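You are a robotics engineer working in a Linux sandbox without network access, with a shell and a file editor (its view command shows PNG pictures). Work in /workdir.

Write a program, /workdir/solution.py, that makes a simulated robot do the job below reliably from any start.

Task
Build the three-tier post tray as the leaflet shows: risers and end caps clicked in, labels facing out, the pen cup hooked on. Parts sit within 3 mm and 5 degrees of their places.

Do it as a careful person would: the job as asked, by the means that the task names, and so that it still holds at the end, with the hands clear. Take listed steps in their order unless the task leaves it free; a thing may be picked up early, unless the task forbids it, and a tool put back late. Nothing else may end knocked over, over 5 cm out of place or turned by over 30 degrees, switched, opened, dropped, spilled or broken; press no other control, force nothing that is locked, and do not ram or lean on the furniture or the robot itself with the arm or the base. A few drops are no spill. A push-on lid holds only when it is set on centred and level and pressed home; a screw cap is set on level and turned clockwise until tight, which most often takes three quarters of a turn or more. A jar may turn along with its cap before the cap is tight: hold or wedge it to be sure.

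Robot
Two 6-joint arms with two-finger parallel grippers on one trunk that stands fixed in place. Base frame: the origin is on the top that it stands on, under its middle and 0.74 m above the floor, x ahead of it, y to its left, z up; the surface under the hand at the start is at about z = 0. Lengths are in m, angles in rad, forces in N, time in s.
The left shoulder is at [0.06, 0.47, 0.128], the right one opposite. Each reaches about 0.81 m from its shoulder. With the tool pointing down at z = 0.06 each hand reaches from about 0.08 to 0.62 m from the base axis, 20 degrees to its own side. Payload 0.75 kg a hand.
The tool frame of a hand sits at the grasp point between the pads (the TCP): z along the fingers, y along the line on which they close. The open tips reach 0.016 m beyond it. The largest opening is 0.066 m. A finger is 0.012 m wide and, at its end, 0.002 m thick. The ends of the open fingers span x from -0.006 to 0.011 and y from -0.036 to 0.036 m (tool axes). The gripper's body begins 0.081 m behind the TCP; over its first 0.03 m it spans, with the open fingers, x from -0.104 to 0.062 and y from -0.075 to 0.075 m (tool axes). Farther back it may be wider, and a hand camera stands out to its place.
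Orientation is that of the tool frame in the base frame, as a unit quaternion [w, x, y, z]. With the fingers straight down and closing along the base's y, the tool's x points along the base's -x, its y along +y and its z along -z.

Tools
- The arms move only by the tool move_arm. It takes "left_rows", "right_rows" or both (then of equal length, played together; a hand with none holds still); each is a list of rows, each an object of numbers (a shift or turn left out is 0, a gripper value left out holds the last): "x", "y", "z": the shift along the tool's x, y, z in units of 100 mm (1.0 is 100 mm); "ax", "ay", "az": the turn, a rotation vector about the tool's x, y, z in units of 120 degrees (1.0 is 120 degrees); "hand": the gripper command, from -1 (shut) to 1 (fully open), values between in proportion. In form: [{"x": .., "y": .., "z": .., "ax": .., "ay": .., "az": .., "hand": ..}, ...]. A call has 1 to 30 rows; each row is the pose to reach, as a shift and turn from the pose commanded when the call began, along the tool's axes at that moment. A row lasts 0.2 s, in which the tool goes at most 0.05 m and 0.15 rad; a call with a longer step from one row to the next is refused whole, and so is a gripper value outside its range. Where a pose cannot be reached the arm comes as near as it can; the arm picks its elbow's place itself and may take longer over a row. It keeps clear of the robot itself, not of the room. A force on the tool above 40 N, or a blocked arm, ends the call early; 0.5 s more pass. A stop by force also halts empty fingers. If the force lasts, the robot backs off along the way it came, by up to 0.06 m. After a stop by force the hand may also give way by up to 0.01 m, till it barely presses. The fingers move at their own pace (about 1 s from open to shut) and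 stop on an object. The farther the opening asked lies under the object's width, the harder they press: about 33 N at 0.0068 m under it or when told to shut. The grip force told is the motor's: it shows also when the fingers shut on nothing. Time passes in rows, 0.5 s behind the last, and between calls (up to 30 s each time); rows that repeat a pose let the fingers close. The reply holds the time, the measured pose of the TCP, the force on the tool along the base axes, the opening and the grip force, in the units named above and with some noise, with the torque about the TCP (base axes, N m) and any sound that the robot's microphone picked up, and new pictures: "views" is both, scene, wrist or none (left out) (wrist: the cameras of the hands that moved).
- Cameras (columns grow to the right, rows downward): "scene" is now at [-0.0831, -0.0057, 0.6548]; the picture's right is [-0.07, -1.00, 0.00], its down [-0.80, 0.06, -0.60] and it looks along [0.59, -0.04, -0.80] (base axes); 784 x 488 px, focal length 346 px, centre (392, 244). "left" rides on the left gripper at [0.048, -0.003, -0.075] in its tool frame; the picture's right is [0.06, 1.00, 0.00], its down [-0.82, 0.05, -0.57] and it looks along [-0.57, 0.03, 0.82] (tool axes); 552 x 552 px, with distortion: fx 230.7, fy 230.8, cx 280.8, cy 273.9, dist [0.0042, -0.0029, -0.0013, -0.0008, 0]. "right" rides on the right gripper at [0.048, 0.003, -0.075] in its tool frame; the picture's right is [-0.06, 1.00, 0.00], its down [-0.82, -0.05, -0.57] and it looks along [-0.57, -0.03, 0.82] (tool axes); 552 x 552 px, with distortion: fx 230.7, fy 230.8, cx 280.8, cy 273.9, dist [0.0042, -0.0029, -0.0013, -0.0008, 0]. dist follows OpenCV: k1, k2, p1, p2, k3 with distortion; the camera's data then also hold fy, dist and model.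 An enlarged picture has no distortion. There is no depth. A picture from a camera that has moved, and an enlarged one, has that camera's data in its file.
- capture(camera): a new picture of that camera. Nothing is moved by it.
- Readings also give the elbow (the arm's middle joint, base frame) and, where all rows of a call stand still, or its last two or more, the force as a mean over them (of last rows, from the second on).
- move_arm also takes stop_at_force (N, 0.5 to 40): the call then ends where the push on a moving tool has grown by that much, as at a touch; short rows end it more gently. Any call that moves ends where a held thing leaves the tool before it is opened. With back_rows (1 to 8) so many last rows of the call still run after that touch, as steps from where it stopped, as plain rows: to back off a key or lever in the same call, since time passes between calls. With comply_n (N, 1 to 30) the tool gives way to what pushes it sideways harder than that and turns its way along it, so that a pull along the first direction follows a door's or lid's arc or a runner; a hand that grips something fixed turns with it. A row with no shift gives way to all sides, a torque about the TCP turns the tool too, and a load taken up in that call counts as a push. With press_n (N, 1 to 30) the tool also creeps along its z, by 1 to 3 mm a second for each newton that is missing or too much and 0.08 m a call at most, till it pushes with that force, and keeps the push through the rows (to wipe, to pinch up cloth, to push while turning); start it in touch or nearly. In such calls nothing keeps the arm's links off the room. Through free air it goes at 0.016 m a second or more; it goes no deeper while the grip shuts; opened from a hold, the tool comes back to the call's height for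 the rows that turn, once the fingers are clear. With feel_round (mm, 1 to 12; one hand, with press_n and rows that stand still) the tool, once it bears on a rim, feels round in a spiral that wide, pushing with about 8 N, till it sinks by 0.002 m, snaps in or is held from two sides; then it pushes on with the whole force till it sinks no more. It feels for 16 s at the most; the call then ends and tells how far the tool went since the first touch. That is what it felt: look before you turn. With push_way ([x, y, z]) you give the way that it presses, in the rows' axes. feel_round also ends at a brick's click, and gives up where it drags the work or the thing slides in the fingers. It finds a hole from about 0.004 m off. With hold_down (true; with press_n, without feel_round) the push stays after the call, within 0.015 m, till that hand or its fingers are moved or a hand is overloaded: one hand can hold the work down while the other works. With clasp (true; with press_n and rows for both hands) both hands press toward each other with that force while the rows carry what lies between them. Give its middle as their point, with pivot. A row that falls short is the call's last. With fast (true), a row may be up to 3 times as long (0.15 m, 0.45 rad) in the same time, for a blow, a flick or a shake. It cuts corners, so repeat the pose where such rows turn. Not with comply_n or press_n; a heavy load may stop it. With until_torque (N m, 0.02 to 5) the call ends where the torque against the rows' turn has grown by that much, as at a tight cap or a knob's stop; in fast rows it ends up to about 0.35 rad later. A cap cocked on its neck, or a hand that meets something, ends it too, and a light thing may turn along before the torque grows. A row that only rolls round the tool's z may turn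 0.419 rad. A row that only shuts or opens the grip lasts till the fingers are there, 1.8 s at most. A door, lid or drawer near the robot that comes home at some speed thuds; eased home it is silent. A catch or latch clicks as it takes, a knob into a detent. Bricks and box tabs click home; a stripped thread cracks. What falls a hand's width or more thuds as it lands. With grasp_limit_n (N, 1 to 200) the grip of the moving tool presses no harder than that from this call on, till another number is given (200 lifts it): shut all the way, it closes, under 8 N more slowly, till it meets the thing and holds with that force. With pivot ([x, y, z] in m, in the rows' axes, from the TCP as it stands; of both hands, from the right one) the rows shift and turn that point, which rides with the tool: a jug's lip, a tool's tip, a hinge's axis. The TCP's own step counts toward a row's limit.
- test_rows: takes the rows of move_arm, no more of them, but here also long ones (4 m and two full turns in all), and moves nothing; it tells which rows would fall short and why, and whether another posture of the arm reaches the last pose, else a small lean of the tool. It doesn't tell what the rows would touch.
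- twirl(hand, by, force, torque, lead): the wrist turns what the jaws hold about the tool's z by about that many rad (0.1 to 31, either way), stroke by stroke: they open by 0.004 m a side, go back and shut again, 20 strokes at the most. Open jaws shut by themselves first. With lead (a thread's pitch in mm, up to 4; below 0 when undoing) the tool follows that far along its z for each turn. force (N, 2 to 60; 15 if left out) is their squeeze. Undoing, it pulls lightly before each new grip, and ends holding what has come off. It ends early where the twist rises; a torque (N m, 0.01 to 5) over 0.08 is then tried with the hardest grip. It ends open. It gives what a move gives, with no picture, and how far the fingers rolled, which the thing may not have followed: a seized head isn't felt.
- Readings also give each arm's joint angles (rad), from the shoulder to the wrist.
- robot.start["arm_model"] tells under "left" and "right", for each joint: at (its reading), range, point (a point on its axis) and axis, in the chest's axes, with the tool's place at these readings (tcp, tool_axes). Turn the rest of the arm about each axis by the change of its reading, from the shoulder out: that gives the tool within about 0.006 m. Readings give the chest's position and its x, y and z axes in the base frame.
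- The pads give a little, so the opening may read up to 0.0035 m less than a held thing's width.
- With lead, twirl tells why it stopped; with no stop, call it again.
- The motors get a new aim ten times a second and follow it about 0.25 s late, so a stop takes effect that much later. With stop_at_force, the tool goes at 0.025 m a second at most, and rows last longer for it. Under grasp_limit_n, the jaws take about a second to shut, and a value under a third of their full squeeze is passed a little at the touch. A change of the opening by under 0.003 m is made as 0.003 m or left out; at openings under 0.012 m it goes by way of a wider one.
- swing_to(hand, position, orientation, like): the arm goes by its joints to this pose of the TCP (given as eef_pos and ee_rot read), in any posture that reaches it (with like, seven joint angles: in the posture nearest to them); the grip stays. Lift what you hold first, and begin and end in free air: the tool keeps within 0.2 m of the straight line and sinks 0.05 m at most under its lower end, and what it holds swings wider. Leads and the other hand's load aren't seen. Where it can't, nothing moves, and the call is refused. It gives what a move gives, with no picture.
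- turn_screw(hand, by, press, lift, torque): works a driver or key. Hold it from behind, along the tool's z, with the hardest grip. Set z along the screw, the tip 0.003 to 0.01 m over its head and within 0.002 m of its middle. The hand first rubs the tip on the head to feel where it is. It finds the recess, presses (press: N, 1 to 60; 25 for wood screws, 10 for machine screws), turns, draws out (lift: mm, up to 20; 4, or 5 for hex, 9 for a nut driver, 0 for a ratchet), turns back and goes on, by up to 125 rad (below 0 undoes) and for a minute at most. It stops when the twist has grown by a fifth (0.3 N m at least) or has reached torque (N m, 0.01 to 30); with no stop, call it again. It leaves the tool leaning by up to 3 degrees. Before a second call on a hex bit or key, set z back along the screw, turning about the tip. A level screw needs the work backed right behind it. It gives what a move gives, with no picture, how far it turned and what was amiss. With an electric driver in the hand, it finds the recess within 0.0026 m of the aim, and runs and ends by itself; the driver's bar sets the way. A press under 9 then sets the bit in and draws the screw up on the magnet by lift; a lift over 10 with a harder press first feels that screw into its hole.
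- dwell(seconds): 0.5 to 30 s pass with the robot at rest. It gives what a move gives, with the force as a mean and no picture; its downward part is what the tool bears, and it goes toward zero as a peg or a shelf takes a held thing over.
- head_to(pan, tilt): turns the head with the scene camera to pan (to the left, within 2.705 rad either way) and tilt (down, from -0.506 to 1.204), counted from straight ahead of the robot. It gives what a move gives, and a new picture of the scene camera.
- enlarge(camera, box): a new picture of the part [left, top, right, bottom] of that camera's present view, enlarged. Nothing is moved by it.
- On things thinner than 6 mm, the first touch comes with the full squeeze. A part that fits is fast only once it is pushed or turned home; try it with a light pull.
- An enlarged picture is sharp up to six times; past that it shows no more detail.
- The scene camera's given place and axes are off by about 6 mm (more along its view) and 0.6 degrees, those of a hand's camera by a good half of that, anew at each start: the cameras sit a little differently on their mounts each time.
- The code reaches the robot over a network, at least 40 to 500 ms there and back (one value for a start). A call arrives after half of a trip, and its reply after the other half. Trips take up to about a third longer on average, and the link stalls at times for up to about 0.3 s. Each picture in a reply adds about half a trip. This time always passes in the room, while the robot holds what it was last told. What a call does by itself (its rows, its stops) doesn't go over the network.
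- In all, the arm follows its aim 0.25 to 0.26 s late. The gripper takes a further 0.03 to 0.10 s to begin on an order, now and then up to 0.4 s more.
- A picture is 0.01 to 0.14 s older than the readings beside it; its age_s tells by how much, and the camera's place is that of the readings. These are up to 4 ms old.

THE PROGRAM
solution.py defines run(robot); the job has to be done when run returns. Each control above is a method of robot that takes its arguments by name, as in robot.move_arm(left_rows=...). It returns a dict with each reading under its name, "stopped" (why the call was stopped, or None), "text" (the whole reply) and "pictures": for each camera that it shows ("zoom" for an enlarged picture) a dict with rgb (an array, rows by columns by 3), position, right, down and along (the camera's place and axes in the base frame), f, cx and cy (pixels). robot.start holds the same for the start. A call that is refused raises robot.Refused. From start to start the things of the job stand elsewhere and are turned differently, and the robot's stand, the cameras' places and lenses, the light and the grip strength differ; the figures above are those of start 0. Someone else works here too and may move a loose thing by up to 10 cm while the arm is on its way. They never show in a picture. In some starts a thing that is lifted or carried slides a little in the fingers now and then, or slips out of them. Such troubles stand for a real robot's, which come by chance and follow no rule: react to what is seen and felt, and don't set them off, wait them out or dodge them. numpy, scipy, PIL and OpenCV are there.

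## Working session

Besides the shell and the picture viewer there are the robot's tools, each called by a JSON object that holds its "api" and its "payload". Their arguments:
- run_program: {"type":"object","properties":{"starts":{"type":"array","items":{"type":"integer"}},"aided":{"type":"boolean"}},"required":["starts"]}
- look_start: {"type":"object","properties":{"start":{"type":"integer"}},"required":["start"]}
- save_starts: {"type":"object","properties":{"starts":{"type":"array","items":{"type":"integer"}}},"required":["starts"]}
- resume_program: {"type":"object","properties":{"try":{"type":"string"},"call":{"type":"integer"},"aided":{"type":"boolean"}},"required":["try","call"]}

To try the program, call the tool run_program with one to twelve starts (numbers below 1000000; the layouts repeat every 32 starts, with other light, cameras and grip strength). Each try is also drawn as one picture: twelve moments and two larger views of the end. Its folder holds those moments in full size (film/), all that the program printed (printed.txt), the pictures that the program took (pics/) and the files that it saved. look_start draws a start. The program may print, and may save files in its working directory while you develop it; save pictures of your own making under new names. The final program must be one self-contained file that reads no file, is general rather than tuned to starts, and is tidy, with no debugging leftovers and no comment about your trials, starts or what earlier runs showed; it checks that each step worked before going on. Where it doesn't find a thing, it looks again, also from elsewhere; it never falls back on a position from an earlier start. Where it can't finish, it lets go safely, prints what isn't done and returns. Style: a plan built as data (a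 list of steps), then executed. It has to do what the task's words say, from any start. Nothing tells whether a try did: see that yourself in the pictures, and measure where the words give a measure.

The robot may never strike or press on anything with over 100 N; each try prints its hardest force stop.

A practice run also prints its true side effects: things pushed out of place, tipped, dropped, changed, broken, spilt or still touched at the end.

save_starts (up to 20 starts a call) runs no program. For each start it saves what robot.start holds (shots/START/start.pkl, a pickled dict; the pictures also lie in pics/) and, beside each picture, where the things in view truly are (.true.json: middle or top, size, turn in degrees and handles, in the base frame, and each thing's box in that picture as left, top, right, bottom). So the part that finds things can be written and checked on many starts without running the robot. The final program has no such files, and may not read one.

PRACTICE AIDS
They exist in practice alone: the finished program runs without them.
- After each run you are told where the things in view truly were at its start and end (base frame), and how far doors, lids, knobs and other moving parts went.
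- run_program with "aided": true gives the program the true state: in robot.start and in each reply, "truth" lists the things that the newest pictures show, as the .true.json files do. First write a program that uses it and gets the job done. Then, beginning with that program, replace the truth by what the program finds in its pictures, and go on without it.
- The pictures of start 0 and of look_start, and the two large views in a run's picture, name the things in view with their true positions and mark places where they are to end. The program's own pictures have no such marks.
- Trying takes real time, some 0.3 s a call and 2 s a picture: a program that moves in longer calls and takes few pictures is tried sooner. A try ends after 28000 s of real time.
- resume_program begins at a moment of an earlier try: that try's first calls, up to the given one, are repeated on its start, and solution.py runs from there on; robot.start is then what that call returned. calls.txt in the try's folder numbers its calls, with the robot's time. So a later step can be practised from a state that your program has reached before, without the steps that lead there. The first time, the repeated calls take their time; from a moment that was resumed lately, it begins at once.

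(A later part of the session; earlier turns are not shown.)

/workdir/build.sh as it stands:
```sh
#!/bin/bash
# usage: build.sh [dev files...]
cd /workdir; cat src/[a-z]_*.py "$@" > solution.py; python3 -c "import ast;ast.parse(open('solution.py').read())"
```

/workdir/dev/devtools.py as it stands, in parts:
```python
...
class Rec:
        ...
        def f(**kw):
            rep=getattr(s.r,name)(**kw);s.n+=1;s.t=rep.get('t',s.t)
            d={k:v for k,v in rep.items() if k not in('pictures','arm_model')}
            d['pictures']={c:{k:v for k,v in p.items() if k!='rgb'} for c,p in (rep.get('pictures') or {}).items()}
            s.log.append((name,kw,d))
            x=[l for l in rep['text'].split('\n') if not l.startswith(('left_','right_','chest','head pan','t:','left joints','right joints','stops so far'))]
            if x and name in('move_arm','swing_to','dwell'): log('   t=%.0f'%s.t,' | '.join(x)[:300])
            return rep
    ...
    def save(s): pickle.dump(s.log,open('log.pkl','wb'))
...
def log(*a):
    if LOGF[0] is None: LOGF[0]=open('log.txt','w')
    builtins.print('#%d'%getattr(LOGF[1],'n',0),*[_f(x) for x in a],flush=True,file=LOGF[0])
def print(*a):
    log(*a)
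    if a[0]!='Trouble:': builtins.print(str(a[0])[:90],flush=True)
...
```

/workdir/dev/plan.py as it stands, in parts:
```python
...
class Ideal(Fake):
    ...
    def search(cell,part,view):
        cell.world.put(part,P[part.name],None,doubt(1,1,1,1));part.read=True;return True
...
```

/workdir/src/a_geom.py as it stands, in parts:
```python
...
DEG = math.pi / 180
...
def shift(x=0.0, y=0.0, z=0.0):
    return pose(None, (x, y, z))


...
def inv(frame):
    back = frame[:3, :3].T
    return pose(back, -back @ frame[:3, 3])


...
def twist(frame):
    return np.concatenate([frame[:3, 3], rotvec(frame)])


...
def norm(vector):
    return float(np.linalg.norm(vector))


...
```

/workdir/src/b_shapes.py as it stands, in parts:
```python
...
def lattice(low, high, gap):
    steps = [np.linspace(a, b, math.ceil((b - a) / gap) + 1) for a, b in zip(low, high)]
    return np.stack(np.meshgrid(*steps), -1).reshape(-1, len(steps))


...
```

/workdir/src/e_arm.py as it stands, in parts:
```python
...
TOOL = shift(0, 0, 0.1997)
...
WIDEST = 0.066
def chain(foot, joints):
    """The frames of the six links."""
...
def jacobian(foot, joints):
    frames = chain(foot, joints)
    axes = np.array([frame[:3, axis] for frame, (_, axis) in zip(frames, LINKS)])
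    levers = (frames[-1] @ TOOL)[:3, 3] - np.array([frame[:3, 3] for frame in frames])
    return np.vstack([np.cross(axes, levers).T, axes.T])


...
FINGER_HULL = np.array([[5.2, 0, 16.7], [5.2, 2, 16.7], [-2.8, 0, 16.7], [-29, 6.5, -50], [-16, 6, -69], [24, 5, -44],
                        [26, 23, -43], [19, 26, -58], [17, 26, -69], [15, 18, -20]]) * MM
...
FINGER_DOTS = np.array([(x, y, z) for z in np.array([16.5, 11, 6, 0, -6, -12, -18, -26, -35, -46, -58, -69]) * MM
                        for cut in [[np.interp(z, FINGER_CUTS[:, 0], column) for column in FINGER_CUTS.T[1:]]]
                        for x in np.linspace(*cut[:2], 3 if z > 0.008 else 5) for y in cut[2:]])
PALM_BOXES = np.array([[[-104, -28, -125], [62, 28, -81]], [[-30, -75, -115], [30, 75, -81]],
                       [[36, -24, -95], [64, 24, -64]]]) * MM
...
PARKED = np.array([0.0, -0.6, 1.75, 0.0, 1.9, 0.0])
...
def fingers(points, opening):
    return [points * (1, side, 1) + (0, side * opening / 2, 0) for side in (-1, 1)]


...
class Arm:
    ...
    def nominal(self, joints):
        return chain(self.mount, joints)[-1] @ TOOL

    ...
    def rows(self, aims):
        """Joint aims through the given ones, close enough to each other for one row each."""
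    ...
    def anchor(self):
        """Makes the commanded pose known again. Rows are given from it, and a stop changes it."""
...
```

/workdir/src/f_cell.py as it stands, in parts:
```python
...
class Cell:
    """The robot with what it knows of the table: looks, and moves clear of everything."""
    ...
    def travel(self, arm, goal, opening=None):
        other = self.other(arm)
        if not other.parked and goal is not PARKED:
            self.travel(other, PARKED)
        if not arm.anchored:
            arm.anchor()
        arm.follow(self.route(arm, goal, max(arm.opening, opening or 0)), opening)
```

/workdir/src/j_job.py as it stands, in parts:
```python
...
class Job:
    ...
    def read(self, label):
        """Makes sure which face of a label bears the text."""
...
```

View /workdir/pics/m0.png

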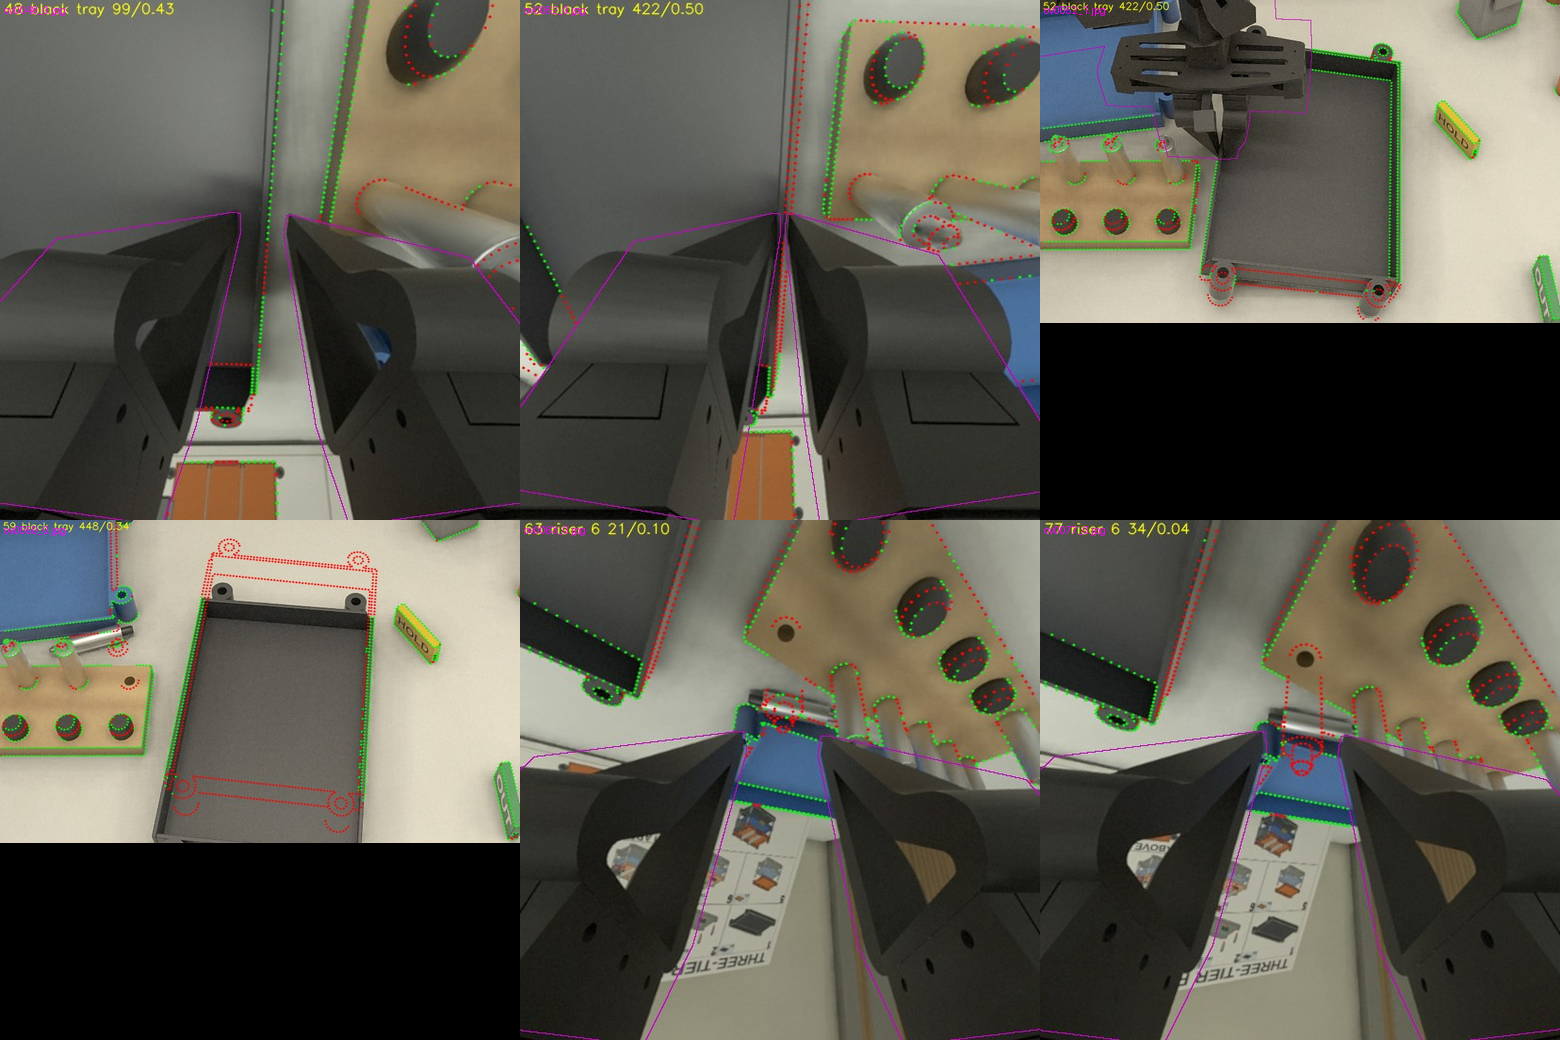

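```bash
cd /workdir/runs && for s in 1 2 3 4 6 9 12 14 15 16 18; do echo "-- $s"; awk '/== lay black/{p=1} p&&/(== lay|grip|held 5|laid|Trouble)/{print} /step black/{p=0}' 015_start$s/log.txt | cut -c1-130; done
```

```text
-- 1
#60 == lay black tray left [-0.0 78.5 27.0 0.0 180.0 0.0] 0.7959 [275.0 65.0 3.0 0.0 0.0 -20.0]
#67   grip 0.0033 33.1
#70   held 5 701.5588 0.5786 [] [-0.5 -5.4 3.1 -7.7 -1.0 -0.5]
#73   held 5 457.07 0.328 [] [3.4 -5.2 1.6 -7.1 -4.4 -0.5]
#78   laid [[94.48, 0.46]] [275.0 64.7 1.7 -2.0 0.5 -19.9]
-- 2
#39 == lay black tray left [-0.0 78.5 27.0 0.0 180.0 0.0] 0.8256 [260.0 10.0 3.0 0.0 0.0 -15.0]
#46   grip 0.0032 23.9
#49   held 5 384.8819 0.5268 [] [0.5 -2.5 -2.3 -4.9 -0.6 -0.2]
#52   held 5 288.9502 0.4072 [] [-1.0 -2.7 -4.8 -5.1 2.2 -0.1]
#58   laid [[76.44, 0.61]] [265.0 9.9 1.2 0.3 -1.8 -14.6]
-- 3
#39 == lay black tray right [0.0 -78.5 25.0 -180.0 0.0 0.0] 1.2454 [255.0 10.0 3.0 0.0 0.0 -15.0]
#47   grip 0.0032 32.8
#50   held 5 400.0032 0.4093 [] [1.5 -3.6 5.0 -7.2 -1.8 -0.7]
#53   held 5 393.7767 0.2974 [] [-3.6 -2.0 2.9 -8.6 -1.0 0.0]
#58   laid [[134.0, 0.38]] [253.6 15.3 1.5 1.0 0.8 -15.4]
-- 4
#39 == lay black tray left [-0.0 78.5 27.0 0.0 180.0 0.0] 0.7608 [265.0 50.0 3.0 0.0 0.0 -25.0]
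#41 Trouble: the black tray is not where it was
#47 == lay black tray left [-0.0 78.5 27.0 0.0 180.0 0.0] 0.7736 [265.0 50.0 3.0 0.0 0.0 -25.0]
#54   grip 0.0032 33.1
#57   held 5 427.1677 0.6543 [] [1.6 -1.9 0.2 -8.7 -1.5 -0.0]
#60   held 5 451.5039 0.4926 [] [1.7 -2.0 1.3 -9.0 -1.9 -0.1]
#65   laid [[135.04, 0.56]] [268.4 46.7 -1.5 -2.2 -0.0 -24.8]
-- 6
#39 == lay black tray left [-0.0 78.5 27.0 0.0 180.0 0.0] 0.9492 [265.0 45.0 3.0 0.0 0.0 -25.0]
#46   grip 0.0031 32.8
#49   held 5 282.1265 0.2783 [] [2.1 -2.8 2.4 -4.8 -0.9 -0.6]
#52   held 5 418.6998 0.3758 [] [9.7 -3.0 0.4 -4.9 -1.4 -0.7]
#57   laid [[87.83, 0.68]] [266.9 42.1 2.5 0.6 -1.0 -23.8]
-- 9
#59 == lay black tray left [-0.0 78.5 27.0 0.0 180.0 0.0] 0.9759 [265.0 40.0 3.0 0.0 0.0 -25.0]
#68   grip 0.0033 28.1
#71   held 5 752.0955 0.5842 [] [3.2 -4.7 -3.4 -7.6 -0.7 -0.2]
#74   held 5 459.9623 0.3311 [] [7.2 -4.9 -0.2 -7.4 -4.3 -0.4]
#79   laid [[135.32, 0.42]] [266.8 34.9 1.2 0.3 -0.3 -23.6]
-- 12
#42 == lay black tray left [-0.0 78.5 27.0 0.0 180.0 0.0] 0.8544 [265.0 40.0 3.0 0.0 0.0 -25.0]
#49   grip 0.0034 25.3
#52   held 5 641.4176 0.6123 [] [-0.7 -4.5 1.5 -9.2 -0.6 -0.9]
#55   held 5 447.0156 0.3994 [] [-2.1 -4.3 4.1 -9.5 -1.2 -1.1]
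#60   laid [[129.04, 0.57]] [268.4 37.3 0.8 -1.9 -0.7 -25.0]
-- 14
#39 == lay black tray right [0.0 -78.5 25.0 -180.0 0.0 0.0] 1.2519 [260.0 10.0 3.0 0.0 0.0 -15.0]
#46   grip 0.0032 32.9
#49   held 5 396.2189 0.4255 [] [-0.4 -1.9 0.4 -8.5 -0.8 0.1]
#52   held 5 383.3112 0.3387 [] [-3.1 -1.2 2.7 -7.6 -0.6 -0.2]
#57   laid [[121.09, 0.29]] [259.8 13.0 0.0 -0.8 0.2 -16.0]
-- 15
#39 == lay black tray left [-0.8 78.5 26.9 0.0 168.5 0.0] 1.1161 [255.0 30.0 3.0 0.0 0.0 -25.0]
#48   grip 0.0033 27.5
#51   held 5 663.035 0.6466 [] [0.5 -2.6 0.3 -9.1 -0.8 -0.1]
#54   held 5 438.8715 0.452 [] [0.1 -2.3 1.1 -9.2 -0.7 0.2]
#59   laid [[120.38, 0.53]] [255.6 26.3 0.8 0.0 -0.2 -25.1]
-- 16
#63 == lay black tray right [0.0 -78.5 25.0 -180.0 0.0 0.0] 1.264 [265.0 10.0 3.0 0.0 0.0 -15.0]
#72   grip 0.0033 32.9
#75   held 5 389.8411 0.2851 [] [2.0 -0.4 8.7 -4.0 1.5 -1.2]
#76 Trouble: the right arm stopped: stopped in row 10 (right hand): the held thing left the tool; the commanded pose is now the me
#83 == lay black tray left [-0.0 78.5 27.0 0.0 180.0 0.0] 0.8147 [265.0 10.0 3.0 0.0 0.0 -15.0]
#95   grip 0.0035 32.8
#98   held 5 337.6881 0.6516 [] [3.8 -4.7 3.5 -1.4 -0.2 -0.9]
#101   held 5 280.8398 0.5473 [] [4.4 -4.8 3.3 -1.9 -0.2 -1.1]
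#107   laid [[84.08, 0.46]] [266.9 10.3 0.9 -0.7 -1.0 -15.1]
-- 18
#42 == lay black tray left [-0.8 -78.5 25.0 0.0 174.3 0.0] 1.481 [255.0 20.0 3.0 0.0 0.0 -25.0]
#50   grip 0.0034 25.1
#53   held 5 388.3463 0.5968 [] [0.9 4.6 -1.8 7.2 0.9 -0.2]
#56   held 5 273.5823 0.08 [] [1.0 4.6 -2.0 7.2 0.8 -0.2]
#63   laid [[118.87, 0.36]] [256.7 15.2 2.3 1.7 -1.7 -26.0]
```

```bash
cd /workdir/runs && awk '/== fit yellow/{p=1} p{print; n++} n>24{exit}' 015_start6/log.txt | cut -c1-330; echo; awk '/== fit orange/{p=1} p{print; n++} n>14{exit}' 015_start6/log.txt | cut -c1-330; echo; awk '/== fit riser 8/{p=1} p{print; n++} n>16{exit}' 015_start12/log.txt | cut -c1-330
```

```text
#524 == fit yellow label right [-2.4 0.0 28.6 0.0 162.8 0.0] 0.028 1.5983
#525    t=614 right hand out of reach, approached as far as the arm can: row 23 (row 23: the arm would meet the robot's body; short by 0.007 m and 0.07 rad)
#526   look 43.3617 0.4843 [4.0 1.2 39.7 -0.5 -0.6 -3.5]
#530   look 48.7512 0.4567 [4.1 0.4 20.8 -0.2 -0.2 -1.5]
#531    t=618 right hand out of reach, approached as far as the arm can: row 1 (row 1: the arm would meet the robot's body; short by 0.009 m and 0.017 rad)
#532    t=619 right hand out of reach, approached as far as the arm can: row 1 (row 1: the arm would meet the robot's body; short by 0.007 m and 0.035 rad)
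#534   look 46.4056 0.4899 [5.7 2.2 20.5 -0.4 0.1 -1.3]
#538   grip 0.0 25.1
#538 Trouble: the fingers missed the yellow label
#542 == fit yellow label right [-2.4 0.0 28.6 0.0 162.8 0.0] 0.028 1.596
#544   look 33.9894 0.5007 [9.8 6.6 61.3 -2.5 -2.1 -2.3]
#548   look 39.7691 0.4747 [10.6 2.3 38.0 -0.5 -0.1 -1.1]
#552   look 46.3834 0.4803 [5.8 2.2 20.8 -0.4 0.1 -1.4]
#556   grip 0.0 26.5
#556 Trouble: the fingers missed the yellow label
#560 == fit yellow label right [-1.6 0.0 24.7 0.0 157.1 0.0] 0.028 1.5817
#562   look 38.2747 0.5373 [17.9 7.4 62.3 -3.5 -1.8 -2.4]
#566   look 43.7752 0.4866 [16.1 1.6 38.9 -0.6 0.1 -1.1]
#570   look 48.1795 0.4567 [8.6 1.6 21.6 -0.8 -0.0 -1.3]
#574   grip 0.0 25.4
#574 Trouble: the fingers missed the yellow label
#578 == fit yellow label right [-1.6 0.0 24.7 0.0 157.1 0.0] 0.028 1.5617
#580   look 37.7581 0.5226 [16.8 7.9 62.7 -3.2 -2.0 -2.4]
#584   look 41.7639 0.5022 [14.9 1.6 38.9 -0.7 -0.1 -1.6]
#588   look 49.6722 0.4599 [11.0 1.6 22.0 -0.6 0.1 -1.1]

#702 == fit orange tray right [0.8 -78.5 25.0 -179.8 0.0 9.0] 0.023 1.5551
#704   look 125.5292 0.5752 [35.5 17.7 74.5 0.6 2.1 -2.0]
#708   look 76.483 0.6176 [14.8 2.5 40.4 -0.1 0.5 -1.0]
#712   look 96.4792 0.4783 [11.2 2.2 20.0 -0.3 -0.2 -1.2]
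#716   grip 0.0 26.0
#716 Trouble: the fingers missed the orange tray
#720 == fit orange tray right [0.8 -78.5 25.0 -179.8 0.0 9.0] 0.023 1.5573
#722   look 125.0921 0.5258 [37.7 18.2 74.4 0.5 2.3 -1.4]
#726   look 81.6074 0.5728 [13.6 2.0 41.6 -0.0 0.1 -0.9]
#730   look 103.7865 0.4446 [14.7 1.0 22.7 -0.2 0.3 -1.1]
#734   grip 0.0 24.0
#734 Trouble: the fingers missed the orange tray
#738 == fit orange tray right [0.8 -78.5 25.0 -179.8 0.0 9.0] 0.023 1.559
#740   look 127.2028 0.5705 [35.2 16.7 73.3 0.4 2.3 -1.4]
#744   look 89.047 0.5546 [14.8 1.5 42.9 -0.0 0.3 -1.2]

#378 == fit riser 8 left [-1.9 0.0 19.5 0.0 151.4 0.0] 0.036 1.0185
#379    t=554 left hand out of reach, approached as far as the arm can: row 16 (row 16: the arm would meet the robot's body; short by 0.012 m and 0.087 rad)
#380   look 17.44 0.4295 [16.9 3.5 39.0 0.8 -1.4 -5.3]
#381    t=556 left hand out of reach, approached as far as the arm can: row 2 (row 2: the arm would meet the robot's body; short by 0.01 m and 0.017 rad)
#382    t=557 left hand out of reach, approached as far as the arm can: row 2 (row 2: the arm would meet the robot's body; short by 0.01 m and 0.052 rad)
#384   look 18.56 0.3803 [16.8 3.3 38.7 0.5 -0.6 -10.6]
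#385    t=561 left hand out of reach, approached as far as the arm can: row 4 (row 4: the arm would meet the robot's body; short by 0.004 m and 0.017 rad)
#388   look 20.64 0.4036 [15.7 4.0 35.2 0.5 -0.5 -14.7]
#392   grip 0.0 19.4
#392 Trouble: the fingers missed the riser 8
#396 == fit riser 8 left [-1.9 0.0 19.5 0.0 151.4 0.0] 0.036 1.0008
#398   look 9.84 0.3715 [28.1 15.5 77.9 -2.0 -4.8 -13.0]
#402   look 17.12 0.4193 [21.9 5.7 49.3 0.7 -0.1 -14.7]
#406   look 20.56 0.3677 [16.3 5.3 38.3 0.2 -0.3 -15.1]
#410   grip 0.0 19.8
#410 Trouble: the fingers missed the riser 8
#414 == fit riser 8 left [-1.9 0.0 19.5 0.0 151.4 0.0] 0.036 1.0004
```

```bash
cd /workdir && cat > dev/t18.py <<'EOF'
import sys,runpy,pickle,glob,re
M=runpy.run_path('/workdir/dev/fake.py');globals().update({k:v for k,v in M.items() if not k.startswith('__')})
np.set_printoptions(precision=2,suppress=True,linewidth=200)
for d in sorted(glob.glob('/workdir/runs/015_*')):
    L=pickle.load(open(d+'/log.pkl','rb'));n=0
    for k,(name,kw,r) in enumerate(L):
        t=r['text']
        if 'out of reach' in t:
            n+=1
            if n>4: continue
            side='left' if 'left hand out' in t else 'right';g=1 if side=='right' else -1
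            q=np.delete(r[side+'_joint angles'],2)*[g,1,1,g,1,g]
            builtins.print(d[-7:],k+1,side,q,np.array(r[side+'_eef_pos'])*1e3,r[side+'_opening'],re.search(r'\(row.*',t).group(0)[:110])
    if n: builtins.print('   n',n,[x for x in r.keys()])
EOF
python3 dev/t18.py | cut -c1-260
```

```text
start12 379 left [-0.68 -0.4   2.48  0.21  1.45 -2.5 ] [185.9 422.2 101.6] 0.0357 (row 16: the arm would meet the robot's body; short by 0.012 m and 0.087 rad)
start12 381 left [-0.69 -0.4   2.48  0.22  1.44 -2.5 ] [185.1 422.3  99.7] 0.0357 (row 2: the arm would meet the robot's body; short by 0.01 m and 0.017 rad)
start12 382 left [-0.69 -0.39  2.48  0.22  1.45 -2.42] [183.6 424.   98.3] 0.0357 (row 2: the arm would meet the robot's body; short by 0.01 m and 0.052 rad)
start12 385 left [-0.69 -0.37  2.47  0.23  1.44 -2.36] [188.2 421.5  98.4] 0.0357 (row 4: the arm would meet the robot's body; short by 0.004 m and 0.017 rad)
   n 4 ['stopped', 'text', 't', 'left_eef_pos', 'left_ee_rot', 'left_force', 'left_moment', 'left_opening', 'left_grip_force', 'left_joint angles', 'left_elbow', 'right_eef_pos', 'right_ee_rot', 'right_force', 'right_moment', 'right_opening', 'right_grip_force
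start14 393 right [ 1.42 -0.12  2.54 -0.58  1.27 -0.51] [ 183.1 -347.5   56.4] 0.0652 (row 1: the arm would meet the robot's body; short by 0.007 m and 0.017 rad)
start14 394 right [ 1.42 -0.12  2.54 -0.58  1.27 -0.51] [ 183.1 -347.6   56.4] 0.0652 (row 1: the arm would meet the robot's body; short by 0.004 m and 0.017 rad)
start14 395 right [ 1.42 -0.12  2.54 -0.58  1.27 -0.51] [ 183.1 -347.6   56.3] 0.0652 (row 1: the arm would meet the robot's body; short by 0.008 m and 0.017 rad)
start14 397 right [ 1.42 -0.11  2.55 -0.58  1.26 -0.51] [ 184.  -347.1   54.6] 0.0652 (row 3: the arm would meet the robot's body; short by 0.014 m and 0.017 rad)
   n 4 ['stopped', 'text', 't', 'left_eef_pos', 'left_ee_rot', 'left_force', 'left_moment', 'left_opening', 'left_grip_force', 'left_joint angles', 'left_elbow', 'right_eef_pos', 'right_ee_rot', 'right_force', 'right_moment', 'right_opening', 'right_grip_force
_start3 471 right [ 0.08 -0.32  2.45 -0.26  1.4   2.27] [ 208.1 -507.9   91.9] 0.0278 (row 18: the arm would meet the robot's body; short by 0.007 m and 0.07 rad)
_start3 477 right [ 0.11 -0.24  2.56 -0.29  1.24  2.29] [ 197.7 -508.9   53.4] 0.0278 (row 4: the arm would meet the robot's body; short by 0.008 m and 0.07 rad)
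_start3 1058 right [-0.38 -0.26  1.31  0.3   2.19 -0.69] [ 281.2 -504.9  388. ] 0.066 (row 2: joint 5 at its end (1 is at the shoulder); short by 0.013 m and 0.07 rad)
_start3 1112 right [ 1.77  0.47  1.17 -0.56  1.01  1.09] [ 34.4 119.4 198.5] 0.04 (row 3: the arm would meet the robot's body; short by 0.004 m and 0.0 rad)
   n 13 ['stopped', 'text', 't', 'left_eef_pos', 'left_ee_rot', 'left_force', 'left_moment', 'left_opening', 'left_grip_force', 'left_joint angles', 'left_elbow', 'right_eef_pos', 'right_ee_rot', 'right_force', 'right_moment', 'right_opening', 'right_grip_forc
_start6 525 right [ 0.27 -0.35  2.53  0.15  1.24 -2.57] [ 193.4 -403.6   68.4] 0.0281 (row 23: the arm would meet the robot's body; short by 0.007 m and 0.07 rad)
_start6 531 right [ 0.29 -0.31  2.57  0.16  1.16 -2.61] [ 187.8 -402.2   50.5] 0.0281 (row 1: the arm would meet the robot's body; short by 0.009 m and 0.017 rad)
_start6 532 right [ 0.29 -0.31  2.57  0.16  1.16 -2.61] [ 187.8 -402.2   50.5] 0.0281 (row 1: the arm would meet the robot's body; short by 0.007 m and 0.035 rad)
   n 3 ['stopped', 'text', 't', 'left_eef_pos', 'left_ee_rot', 'left_force', 'left_moment', 'left_opening', 'left_grip_force', 'left_joint angles', 'left_elbow', 'right_eef_pos', 'right_ee_rot', 'right_force', 'right_moment', 'right_opening', 'right_grip_force
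_start9 237 right [ 0.53 -0.4   2.53  0.23  1.27  0.25] [ 162.1 -359.8   79.5] 0.0276 (row 8: the arm would meet the robot's body; short by 0.022 m and 0.035 rad)
_start9 240 right [ 0.56 -0.31  2.59  0.24  1.16  0.26] [ 154.1 -358.5   49.8] 0.0276 (row 1: the arm would meet the robot's body; short by 0.004 m and 0.017 rad)
_start9 243 right [ 0.56 -0.31  2.59  0.24  1.16  0.26] [ 154.  -358.5   49.8] 0.0276 (row 1: the arm would meet the robot's body; short by 0.007 m and 0.0 rad)
_start9 244 right [ 0.57 -0.31  2.59  0.24  1.18  0.26] [ 150.4 -359.4   52.1] 0.0276 (row 2: the arm would meet the robot's body; short by 0.005 m and 0.0 rad)
   n 14 ['stopped', 'text', 't', 'left_eef_pos', 'left_ee_rot', 'left_force', 'left_moment', 'left_opening', 'left_grip_force', 'left_joint angles', 'left_elbow', 'right_eef_pos', 'right_ee_rot', 'right_force', 'right_moment', 'right_opening', 'right_grip_forc
```

```bash
cd /workdir && cat > dev/x7.py <<'EOF'

def main(robot):
    cell=Cell(robot);arm=cell.arms[1];rng=np.random.default_rng(0);out=[]
    for a in cell.arms: cell.travel(a,PARKED,WIDEST)
    arm.anchor()
    for n in range(420):
        q=np.array([rng.uniform(-.5,1.6),rng.uniform(-.6,.5),0,rng.uniform(-1.0,1.0),rng.uniform(.4,2.0),rng.uniform(-2.8,2.8)])
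        e0=2.5-.5*max(q[4]-.6,0)-.15
        qs=[q+[0,0,e,0,0,0] for e in np.linspace(e0,min(e0+.62,3.08),26)]
        way=list(np.linspace(arm.aim,qs[0],5)[1:])+qs
        start=inv(arm.nominal(arm.aim));rows=[]
        for aim in way:
            step=twist(start@arm.nominal(aim))/np.repeat([0.1,120*DEG],3)
            rows.append(dict(zip(("x","y","z","ax","ay","az"),step.tolist())))
        try: r=robot.test_rows(right_rows=rows)
        except robot.Refused as e: log('refused',e);continue
        out.append((way,r['text']))
        if n<4: log({k:v for k,v in r.items()})
    pickle.dump(out,open('tests.pkl','wb'))
EOF
./build.sh dev/devtools.py dev/x7.py
```

```text
(no output)
```

{"api": "run_program", "payload": {"starts": [4]}}

```text
start 4: the program ran to its end; ended at 84 s after 425 calls; force stops 0; side effects: none; picture: runs/016_start4/film.png
truly, at the start (base frame, m): black bottom tray middle [0.309, 0.106, 0.018], turned -4.0 degrees; blue middle tray middle [0.416, 0.369, 0.016], turned -92.0 degrees; orange top tray middle [0.504, -0.324, 0.016], turned -78.0 degrees; green label middle [0.334, -0.117, 0.014], turned -153.0 degrees; yellow label middle [0.16, -0.115, 0.014], turned 82.0 degrees; red label middle [0.195, -0.334, 0.014], turned 69.0 degrees; white divider middle [0.258, -0.25, 0.027], turned 0.0 degrees; white divider middle [0.289, -0.25, 0.027], turned 0.0 degrees; grey pen cup middle [0.557, -0.042, 0.035], turned 84.0 degrees; silver riser middle [0.283, 0.473, 0.044], turned -90.0 degrees; silver riser middle [0.283, 0.428, 0.044], turned -90.0 degrees; silver riser middle [0.283, 0.383, 0.044], turned -90.0 degrees; silver riser middle [0.283, 0.338, 0.044], turned -90.0 degrees; silver riser middle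 [0.283, 0.293, 0.044], turned -90.0 degrees; silver riser middle [0.283, 0.248, 0.044], turned -90.0 degrees; silver riser middle [0.235, 0.473, 0.044], turned -90.0 degrees
truly, at the end (base frame, m): black bottom tray middle [0.309, 0.106, 0.018], turned -4.0 degrees; blue middle tray middle [0.416, 0.369, 0.016], turned -92.0 degrees; orange top tray middle [0.504, -0.324, 0.016], turned -78.0 degrees; green label middle [0.334, -0.117, 0.014], turned -153.0 degrees; yellow label middle [0.16, -0.115, 0.014], turned 82.0 degrees; red label middle [0.195, -0.334, 0.014], turned 69.0 degrees; white divider middle [0.258, -0.25, 0.027], turned 0.0 degrees; white divider middle [0.289, -0.25, 0.027], turned 0.0 degrees; grey pen cup middle [0.557, -0.042, 0.035], turned 84.0 degrees; silver riser middle [0.283, 0.473, 0.044], turned -90.0 degrees; silver riser middle [0.283, 0.428, 0.044], turned -90.0 degrees; silver riser middle [0.283, 0.383, 0.044], turned -90.0 degrees; silver riser middle [0.283, 0.338, 0.044], turned -90.0 degrees; silver riser middle [0.283, 0.293, 0.044], turned -90.0 degrees; silver riser middle [0.283, 0.248, 0.044], turned -90.0 degrees; silver riser middle [0.235, 0.473, 0.044], turned -90.0 degrees
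```

```bash
cd /workdir; cut -c1-900 runs/016_start4/log.txt | head -4
```

```text
#6 {'stopped': None, 'text': "right hand would fall short: row 26, 27, 28, 29, 30 (row 26: the arm would meet the robot's body; short by 0.005 m and 0.017 rad; no clear posture reaches the last pose from here; it does with the tool turned by [-0.314, 0.384, -0.157] rad about the base axes)", 'right hand would fall short': "row 26, 27, 28, 29, 30 (row 26: the arm would meet the robot's body; short by 0.005 m and 0.017 rad; no clear posture reaches the last pose from here; it does with the tool turned by [-0.314, 0.384, -0.157] rad about the base axes)", 'pictures': {}}
#7 {'stopped': None, 'text': "right hand would fall short: row 29, 30 (row 29: the arm would meet the robot's body; short by 0.012 m and 0.035 rad; no clear posture reaches the last pose from here; it does with the tool turned by [-0.401, 0.0, 0.332] rad about the base axes)", 'right hand would fall short': "row 29, 30 (row 29: the arm would meet the robot's body; short by 0.012 m and 0.035 rad; no clear posture reaches the last pose from here; it does with the tool turned by [-0.401, 0.0, 0.332] rad about the base axes)", 'pictures': {}}
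#8 {'stopped': None, 'text': "right hand would fall short: row 26, 27, 28, 29, 30 (row 26: the arm would meet the robot's body; short by 0.008 m and 0.017 rad; no clear posture reaches the last pose from here; it does with the tool turned by [-0.401, 0.279, 0.209] rad about the base axes)", 'right hand would fall short': "row 26, 27, 28, 29, 30 (row 26: the arm would meet the robot's body; short by 0.008 m and 0.017 rad; no clear posture reaches the last pose from here; it does with the tool turned by [-0.401, 0.279, 0.209] rad about the base axes)", 'pictures': {}}
#9 {'stopped': None, 'text': "right hand would fall short: row 19, 20, 21, 22, 23, 24, 25, 26, 27, 28, 29, 30 (row 19: the arm would meet the robot's body; short by 0.005 m and 0.017 rad; no clear posture reaches the last pose from here)", 'right hand would fall short': "row 19, 20, 21, 22, 23, 24, 25, 26, 27, 28, 29, 30 (row 19: the arm would meet the robot's body; short by 0.005 m and 0.017 rad; no clear posture reaches the last pose from here)", 'pictures': {}}
```

```bash
cd /workdir && cat > dev/t19.py <<'EOF'
import sys,runpy,pickle,glob,re,collections
M=runpy.run_path('/workdir/dev/fake.py');globals().update({k:v for k,v in M.items() if not k.startswith('__')})
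np.set_printoptions(precision=3,suppress=True,linewidth=200)
P=builtins.print
D=pickle.load(open('/workdir/runs/016_start4/tests.pkl','rb'));B=[];why=collections.Counter()
for way,t in D:
    m=re.search(r"\(row (\d+): ([^;]*); short by ([\d.]+) m",t)
    why[m and m.group(2)]+=1
    if m and int(m.group(1))>6 and 'body' in m.group(2):
        k=int(m.group(1))-1;q=way[k];step=way[k]-way[k-1]
        r=norm((jacobian(np.eye(4),q)@step)[:3]);B.append(q-step*float(m.group(3))/r)
B=np.array(B);P(why,len(B));np.save('/workdir/dev/selfcol.npy',B)
for lo in np.arange(.4,2.0,.2):
    b=B[(B[:,4]>lo)&(B[:,4]<lo+.2)];b=b[np.argsort(b[:,1])]
    P('pitch',round(lo,1),' '.join('(%.1f %.1f|%.2f)'%(x[1],x[3],x[2]) for x in b[::len(b)//9+1]))
EOF
python3 dev/t19.py
```

```text
Counter({"the arm would meet the robot's body": 256, None: 135, 'joint 6 at its end (1 is at the shoulder)': 29}) 256
pitch 0.4 (-0.6 0.7|2.85) (-0.5 1.0|2.84) (-0.3 -1.0|2.83) (-0.3 0.0|2.69) (-0.1 0.9|2.78) (0.0 -0.1|2.67) (0.1 -0.1|2.62) (0.2 -0.2|2.60) (0.4 -0.8|2.80)
pitch 0.6 (-0.6 -0.3|2.83) (-0.5 0.1|2.74) (-0.4 0.3|2.74) (-0.2 0.6|2.74) (-0.1 -0.4|2.69) (0.0 -0.8|2.76) (0.2 -0.5|2.69) (0.3 -0.5|2.60) (0.5 -0.2|2.61)
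pitch 0.8 (-0.6 -0.1|2.74) (-0.5 -0.6|2.75) (-0.4 0.2|2.69) (-0.3 0.3|2.66) (-0.0 0.8|2.55) (0.1 0.8|2.72) (0.3 -0.6|2.55) (0.4 -0.3|2.47)
pitch 1.0 (-0.6 -0.2|2.71) (-0.4 -0.2|2.59) (-0.2 0.5|2.58) (0.0 0.4|2.54) (0.1 -0.6|2.57) (0.2 0.1|2.54) (0.3 -0.0|2.47) (0.4 -0.2|2.52) (0.5 0.6|2.45)
pitch 1.2 (-0.6 -0.0|2.56) (-0.4 0.1|2.46) (-0.3 0.1|2.44) (-0.1 0.3|2.57) (-0.1 -0.7|2.57) (0.1 0.5|2.58) (0.3 -0.3|2.56) (0.4 -0.3|2.35)
pitch 1.4 (-0.5 0.3|2.53) (0.0 0.0|2.40) (0.1 -0.4|2.36) (0.2 0.4|2.42) (0.3 -0.1|2.31) (0.3 -0.5|2.42)
pitch 1.6 (-0.2 -0.0|2.36) (-0.1 -0.0|2.39) (0.2 0.4|2.32) (0.3 -0.2|2.26) (0.4 -0.4|2.24)
pitch 1.8 (0.1 -0.2|2.31) (0.2 -0.3|2.31) (0.2 -0.0|2.27) (0.3 0.3|2.21) (0.4 -0.1|2.24) (0.4 -0.1|2.18) (0.4 -0.2|2.22)
```

```bash
cd /workdir && cat >> dev/t19.py <<'EOF'
F=shift(0,0,.1282)
T=np.array([chain(F,q)[-1]@TOOL for q in B])
OK=np.array([way[-1] for way,t in D if 'short' not in t]);TO=np.array([chain(F,q)[-1]@TOOL for q in OK])
def gap(p,T):
    z0,z1=p[:2];out=[]
    for x,y,z,r in p[2:].reshape(-1,4):
        c=T[:,:3,3]+T[:,:3,:3]@[x,y,z];out.append(np.sqrt(c[:,0]**2+c[:,1]**2+(c[:,2]-np.clip(c[:,2],z0,z1))**2)-r)
    return np.array(out)
rng=np.random.default_rng(0)
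for n in(1,2,3,4,6):
  best=None
  for k in range(25):
    p=np.concatenate([[0,.13],*[[rng.normal(0,.03),rng.normal(0,.03),rng.uniform(-.12,.02),.11] for _ in range(n)]])
    r=least_squares(lambda p:np.concatenate([gap(p,T).min(0),np.minimum(gap(p,TO).min(0),0)]),p,loss='soft_l1',f_scale=.003,max_nfev=60)
    if not best or r.cost<best.cost: best=r
  P(n,'rms',np.sqrt(np.mean(best.fun[:len(T)]**2))*1e3,'max',np.abs(best.fun).max()*1e3,best.x[:2]*1e3,best.x[2:].reshape(-1,4)*1e3,np.bincount(gap(best.x,T).argmin(0)))
EOF
python3 dev/t19.py | tail -n +10
```

```text
1 rms 14.931645994402746 max 56.52658857376222 [102.597  60.977] [[-13.839  -0.733 -75.166 184.574]] [256]
2 rms 13.199021056593471 max 53.436599070363435 [62.848 59.986] [[-116.097  -19.85  -116.31   111.761]
 [  -9.762   -0.139  -70.501  181.597]] [ 22 234]
3 rms 12.514272632576203 max 55.54433641773045 [79.933 58.16 ] [[-125.66   -24.693 -121.344  103.996]
 [  -5.059  -37.139  -69.91   155.214]
 [  -4.467   11.713  -63.236  172.863]] [ 23  88 145]
4 rms 11.040772939656678 max 60.86105724724691 [55.125 54.684] [[   2.57    27.992  -78.9    162.995]
 [  -3.409  -16.053  -14.479  142.449]
 [-112.059  -10.852 -112.357  118.794]
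 [  -3.357  -37.481  -78.692  154.891]] [93 48 32 83]
6 rms 9.964633796677445 max 64.78323763518124 [334.109  52.274] [[   2.16    29.638   -1.529  128.788]
 [  -0.258   42.435  -71.205  150.054]
 [-113.877  -11.508 -111.565  117.404]
 [  -0.473  -33.541  -23.817  137.527]
 [  -1.52   -42.074  -86.196  151.261]
 [  76.783   12.314  -77.014   96.48 ]] [27 64 33 35 73 24]
```

```bash
cd /workdir && python3 - <<'EOF'
s=open('dev/t19.py').read();s=s[:s.index('F=shift(0,0,.1282)')]
s+='''
F=shift(0,0,.1282)
OK=np.array([way[-1] for way,t in D if 'short' not in t])
def prep(Q):
    out=[]
    for q in Q:
        fr=chain(F,q);T=fr[-1]@TOOL
        out.append((T,inv(fr[1])@T))
    return np.array(out)
A,AO=prep(B),prep(OK)
from scipy.spatial import ConvexHull
FD=np.vstack(fingers(FINGER_HULL,.066))
PD=np.vstack([lattice(lo,hi,.02) for lo,hi in PALM_BOXES])
dots=np.vstack([np.vstack(fingers(FINGER_DOTS,.066)),PD,[[0,0,z] for z in np.arange(-.2,-.1,.02)]])
grp=np.concatenate([np.zeros(2*len(FINGER_DOTS),int)]+[np.full(len(lattice(lo,hi,.02)),k+1) for k,(lo,hi) in enumerate(PALM_BOXES)]+[np.full(5,4)])
def pts(A,k): return np.einsum('nij,dj->ndi',A[:,k,:3,:3],dots)+A[:,k,None,:3,3]
W,U,WO,UO=pts(A,0),pts(A,1),pts(AO,0),pts(AO,1)
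def cyl(W,r,h): 
    a,b=np.hypot(W[...,0],W[...,1])-r,W[...,2]-h
    return np.hypot(np.maximum(a,0),np.maximum(b,0))+np.minimum(np.maximum(a,b),0)
def gaps(p,W,U):
    m=p[5:][grp]
    return np.array([cyl(W,p[0],p[1])-m,cyl(W,p[2],p[3])-m,np.sqrt(U[...,0]**2+U[...,1]**2+np.minimum(U[...,2],0)**2)-p[4]-m])
def res(p): return np.concatenate([gaps(p,W,U).min((0,2)),np.minimum(gaps(p,WO,UO).min((0,2)),0)])
for p in([.065,.08,.1,.01,.04,.02,.02,.02,.02,.04],[.065,.1,.05,.16,.02,.01,.01,.01,.01,.04],[.09,.05,.04,.16,.02,.03,.02,.03,.02,.04]):
    r=least_squares(res,p,loss='soft_l1',f_scale=.003,max_nfev=40);g=gaps(r.x,W,U);e=r.fun[:len(B)]*1e3
    P(r.x*1e3,'rms',e.std(),np.percentile(e,(1,5,25,50,75,95,99)),'ok',np.sort(r.fun[len(B):])[:5]*1e3,np.bincount(g.min(2).argmin(0)),np.bincount(grp[g.min(0).argmin(1)]))
for k in np.argsort(-np.abs(e))[:12]: P(B[k],round(e[k],1),g.min(2).argmin(0)[k],grp[g.min(0).argmin(1)][k],A[k,0,:3,3]*1e3)
'''
open('dev/t19.py','w').write(s)
EOF
python3 dev/t19.py | tail -n +10
```

```text
[123.929 105.239  85.562  17.541  70.072 -13.526 -19.056 -15.836 -25.967  38.317] rms 13.671475762926837 [-63.528 -28.602  -4.607   0.493   4.696  10.763  15.276] ok [-8.098 -6.502 -6.388 -3.922 -2.305] [254   0   2] [114  61  73   6   2]
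[117.605  98.851  61.59  160.553  20.     -7.099 -12.792  -9.498 -19.703  40.   ] rms 13.683032173079246 [-63.591 -28.664  -4.503   0.508   4.669  10.824  15.336] ok [-8.201 -6.542 -4.717 -3.961 -2.245] [254   2] [115  63  73   5]
[133.885 114.992  77.338 180.339  30.561 -23.341 -29.062 -25.741 -35.973  22.614] rms 13.689364840479877 [-63.628 -28.695  -4.539   0.489   4.631  10.814  15.326] ok [-8.239 -6.441 -4.195 -3.86  -2.254] [254   2] [115  62  73   6]
[ 1.333  0.362  2.792 -0.046  0.457  1.361] -80.4 0 0 [ 19.892  65.103 -90.397]
[-0.43   0.466  2.747  0.124  0.531 -0.999] -73.3 0 0 [ 54.72  -11.299 -94.493]
[-0.075  0.432  2.803 -0.81   0.408 -0.992] -68.8 0 2 [  75.961  -63.298 -100.443]
[ 0.715  0.374  2.757  0.383  0.546 -0.052] -59.4 0 0 [ 30.325  77.589 -85.957]
[ 0.381  0.486  2.605 -0.169  0.692  1.58 ] -54.0 0 0 [ 91.686  13.637 -93.916]
[ 0.075  0.432  2.675 -0.95   0.696 -1.445] -48.7 0 1 [128.433 -94.741 -79.888]
[ 0.223  0.494  2.616 -0.368  0.692  2.129] -48.0 0 0 [ 98.191 -24.769 -93.259]
[-0.483  0.479  2.71  -0.701  0.77   1.297] -41.9 0 3 [  15.032 -109.144  -70.934]
[-0.209  0.289  2.555 -0.336  1.295 -2.489] -38.6 0 0 [ 58.19  -77.074   6.752]
[ 0.683  0.43   2.599 -0.225  0.664  2.111] -34.4 0 0 [103.754  49.114 -91.882]
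[ 1.251  0.241  2.786 -0.514  0.439  0.886] -33.2 0 1 [ 74.501  92.273 -80.697]
[ 1.413  0.31   2.755  0.71   0.571 -1.171] -30.0 0 1 [-53.344 112.35  -77.246]
```

```bash
cd /workdir && python3 - <<'EOF'
s=open('dev/t19.py').read()
s=s.replace("A,AO=prep(B),prep(OK)","A,AO=prep(B),prep(OK);B=B[A[:,0,2,3]>-.005];A=A[A[:,0,2,3]>-.005];AO=AO[AO[:,0,2,3]>-.005];P(len(A),len(AO))")
open('dev/t19.py','w').write(s)
EOF
python3 dev/t19.py | tail -n +10
```

```text
159 135
[119.043  90.735  98.539  20.349  49.638  -4.291  -9.626  -6.997 -15.46   40.   ] rms 6.371048762172134 [-22.359 -10.071  -3.393   0.456   2.927   6.232   8.461] ok [-8.672 -6.042 -5.711 -3.15  -3.023] [159] [97 24 34  4]
[121.705  95.371  56.327 165.263  20.486  -7.584 -13.104 -10.232 -17.543  40.   ] rms 6.342033739784871 [-21.761  -9.439  -3.412   0.573   3.194   6.857   9.278] ok [-9.221 -5.225 -5.079 -3.728 -2.576] [159] [94 24 35  6]
[ 126.002  104.668   65.886  161.3   -169.138  -12.89   -18.862  -16.469  -25.505   11.826] rms 6.368422693429969 [-20.212  -9.581  -3.283   0.298   3.517   7.858  10.581] ok [-10.807  -6.568  -4.071  -3.987  -3.764] [158   1] [91 27 37  4]
[-0.209  0.289  2.555 -0.336  1.295 -2.489] -41.2 0 0 [ 58.19  -77.074   6.752]
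[ 0.283  0.371  2.417 -0.332  1.46   0.381] -25.7 0 0 [113.972 -34.133  19.019]
[ 1.184  0.1    2.714  0.896  0.984 -0.403] -16.2 0 2 [-73.786 162.711  -1.514]
[ 0.878  0.465  2.378 -0.872  1.616 -1.52 ] 13.3 0 1 [213.681  18.298  53.686]
[1.396 0.051 2.609 0.812 1.065 1.52 ] -13.1 0 1 [-98.43  171.618  17.417]
[ 1.448 -0.08   2.633  0.791  1.135  1.429] -13.1 0 1 [-110.256  157.605   41.782]
[-0.082  0.422  2.511 -0.601  1.299  0.545] -11.4 0 0 [  85.842 -116.184   -1.448]
[ 0.93  -0.431  2.819 -0.363  0.485  2.78 ] -11.3 0 1 [141.008 133.656  18.405]
[0.304 0.022 2.557 0.972 1.085 1.921] 11.0 0 1 [139.392 196.542  41.019]
[ 1.101  0.34   2.502 -0.734  1.227 -0.588] 10.3 0 2 [171.818  59.981  -0.99 ]
[-0.178 -0.274  2.691  0.967  0.476  1.894] 10.1 0 1 [263.304  29.23   41.36 ]
[-0.124  0.223  2.568 -0.827  1.081 -0.578] 9.6 0 2 [ 130.305 -146.904   -3.352]
```

```bash
cd /workdir && cat >> dev/t19.py <<'EOF'
P('box / frustum')
def box(W,p):
    o=np.stack([W[...,0]-p[0],np.abs(W[...,1])-p[1],W[...,2]-p[2]],-1)
    return np.linalg.norm(np.maximum(o,0),axis=-1)+np.minimum(o.max(-1),0)
def fru(W,p):
    r=np.hypot(W[...,0],W[...,1]);z=W[...,2]
    a=np.array([p[0],0.]);b=np.array([p[1],p[2]]);d=b-a;t=np.clip(((r-a[0])*d[0]+z*d[1])/(d@d),0,1)
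    s=np.sign((r-a[0])*d[1]-z*d[0]);s=np.where(z>p[2],1,s)
    return s*np.hypot(r-a[0]-t*d[0],z-t*d[1])
for f,p in((box,[.08,.08,.08]),(fru,[.1,.07,.08])):
    def res(p): return np.concatenate([(f(W,p)-p[3:][grp]).min(1),np.minimum((f(WO,p)-p[3:][grp]).min(1),0)])
    r=least_squares(res,p+[.02]*5,loss='soft_l1',f_scale=.002,max_nfev=60);e=r.fun[:len(B)]*1e3
    P(r.x*1e3,'rms',e.std(),np.percentile(e,(1,5,25,50,75,95,99)),'ok',np.sort(r.fun[len(B):])[:5]*1e3)
    g=f(W,r.x)-r.x[3:][grp];k=g.argmin(1);c=W[np.arange(len(W)),k];az=np.degrees(np.arctan2(c[:,1],c[:,0]))
    for lo in range(-60,140,20):
        m=(az>lo)&(az<lo+20)
        if m.any(): P(lo,m.sum(),'%.1f +- %.1f'%(e[m].mean(),e[m].std()),end=' | ')
    P()
    for lo in np.arange(-.02,.14,.02):
        m=(c[:,2]>lo)&(c[:,2]<lo+.02)
        if m.any(): P(round(lo,2),m.sum(),'%.1f +- %.1f r%.0f'%(e[m].mean(),e[m].std(),np.hypot(*c[m,:2].T).mean()*1e3),end=' | ')
    P()
EOF
python3 dev/t19.py | sed -n '/box/,$p'
```

```text
box / frustum
[ 41.369  33.205  52.431  70.689  64.452  69.022 -11.976  20.   ] rms 7.921096099580877 [-26.817 -11.184  -3.075   0.724   3.588   8.434  16.338] ok [-26.427 -23.156 -22.044 -14.474 -14.107]
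-60 8 -9.5 +- 16.5 | -40 16 -1.0 +- 8.2 | -20 17 0.3 +- 8.1 | 0 26 -0.1 +- 7.5 | 20 30 -0.8 +- 5.2 | 40 26 -2.7 +- 5.2 | 60 20 2.5 +- 3.4 | 80 11 5.1 +- 8.1 | 100 3 9.6 +- 2.6 | 120 2 -0.8 +- 4.3 | 
-0.02 3 -27.8 +- 17.1 r94 | 0.0 4 -18.3 +- 4.6 r102 | 0.02 11 -5.8 +- 3.0 r116 | 0.04 20 -0.4 +- 2.7 r113 | 0.06 53 0.9 +- 5.9 r113 | 0.08 59 2.3 +- 6.3 r107 | 0.1 9 -0.9 +- 4.7 r84 | 
[ 93.931 108.105  76.877  10.067   1.876   6.26   -1.951  20.   ] rms 6.081705781369126 [-14.779 -11.525  -2.96    0.482   3.468   7.122  10.596] ok [-11.649 -10.203  -6.036  -4.344  -3.135]
-60 7 -4.7 +- 15.0 | -40 14 3.3 +- 3.4 | -20 24 -0.7 +- 4.8 | 0 27 -0.9 +- 5.4 | 20 21 3.9 +- 3.1 | 40 21 2.9 +- 3.6 | 60 23 -4.2 +- 4.3 | 80 17 -3.5 +- 5.1 | 100 3 -0.6 +- 2.3 | 
0.0 5 -3.4 +- 6.9 r102 | 0.02 6 1.9 +- 7.2 r110 | 0.04 14 0.2 +- 5.7 r111 | 0.06 85 -0.9 +- 5.4 r113 | 0.08 48 1.4 +- 3.4 r113 | 
```

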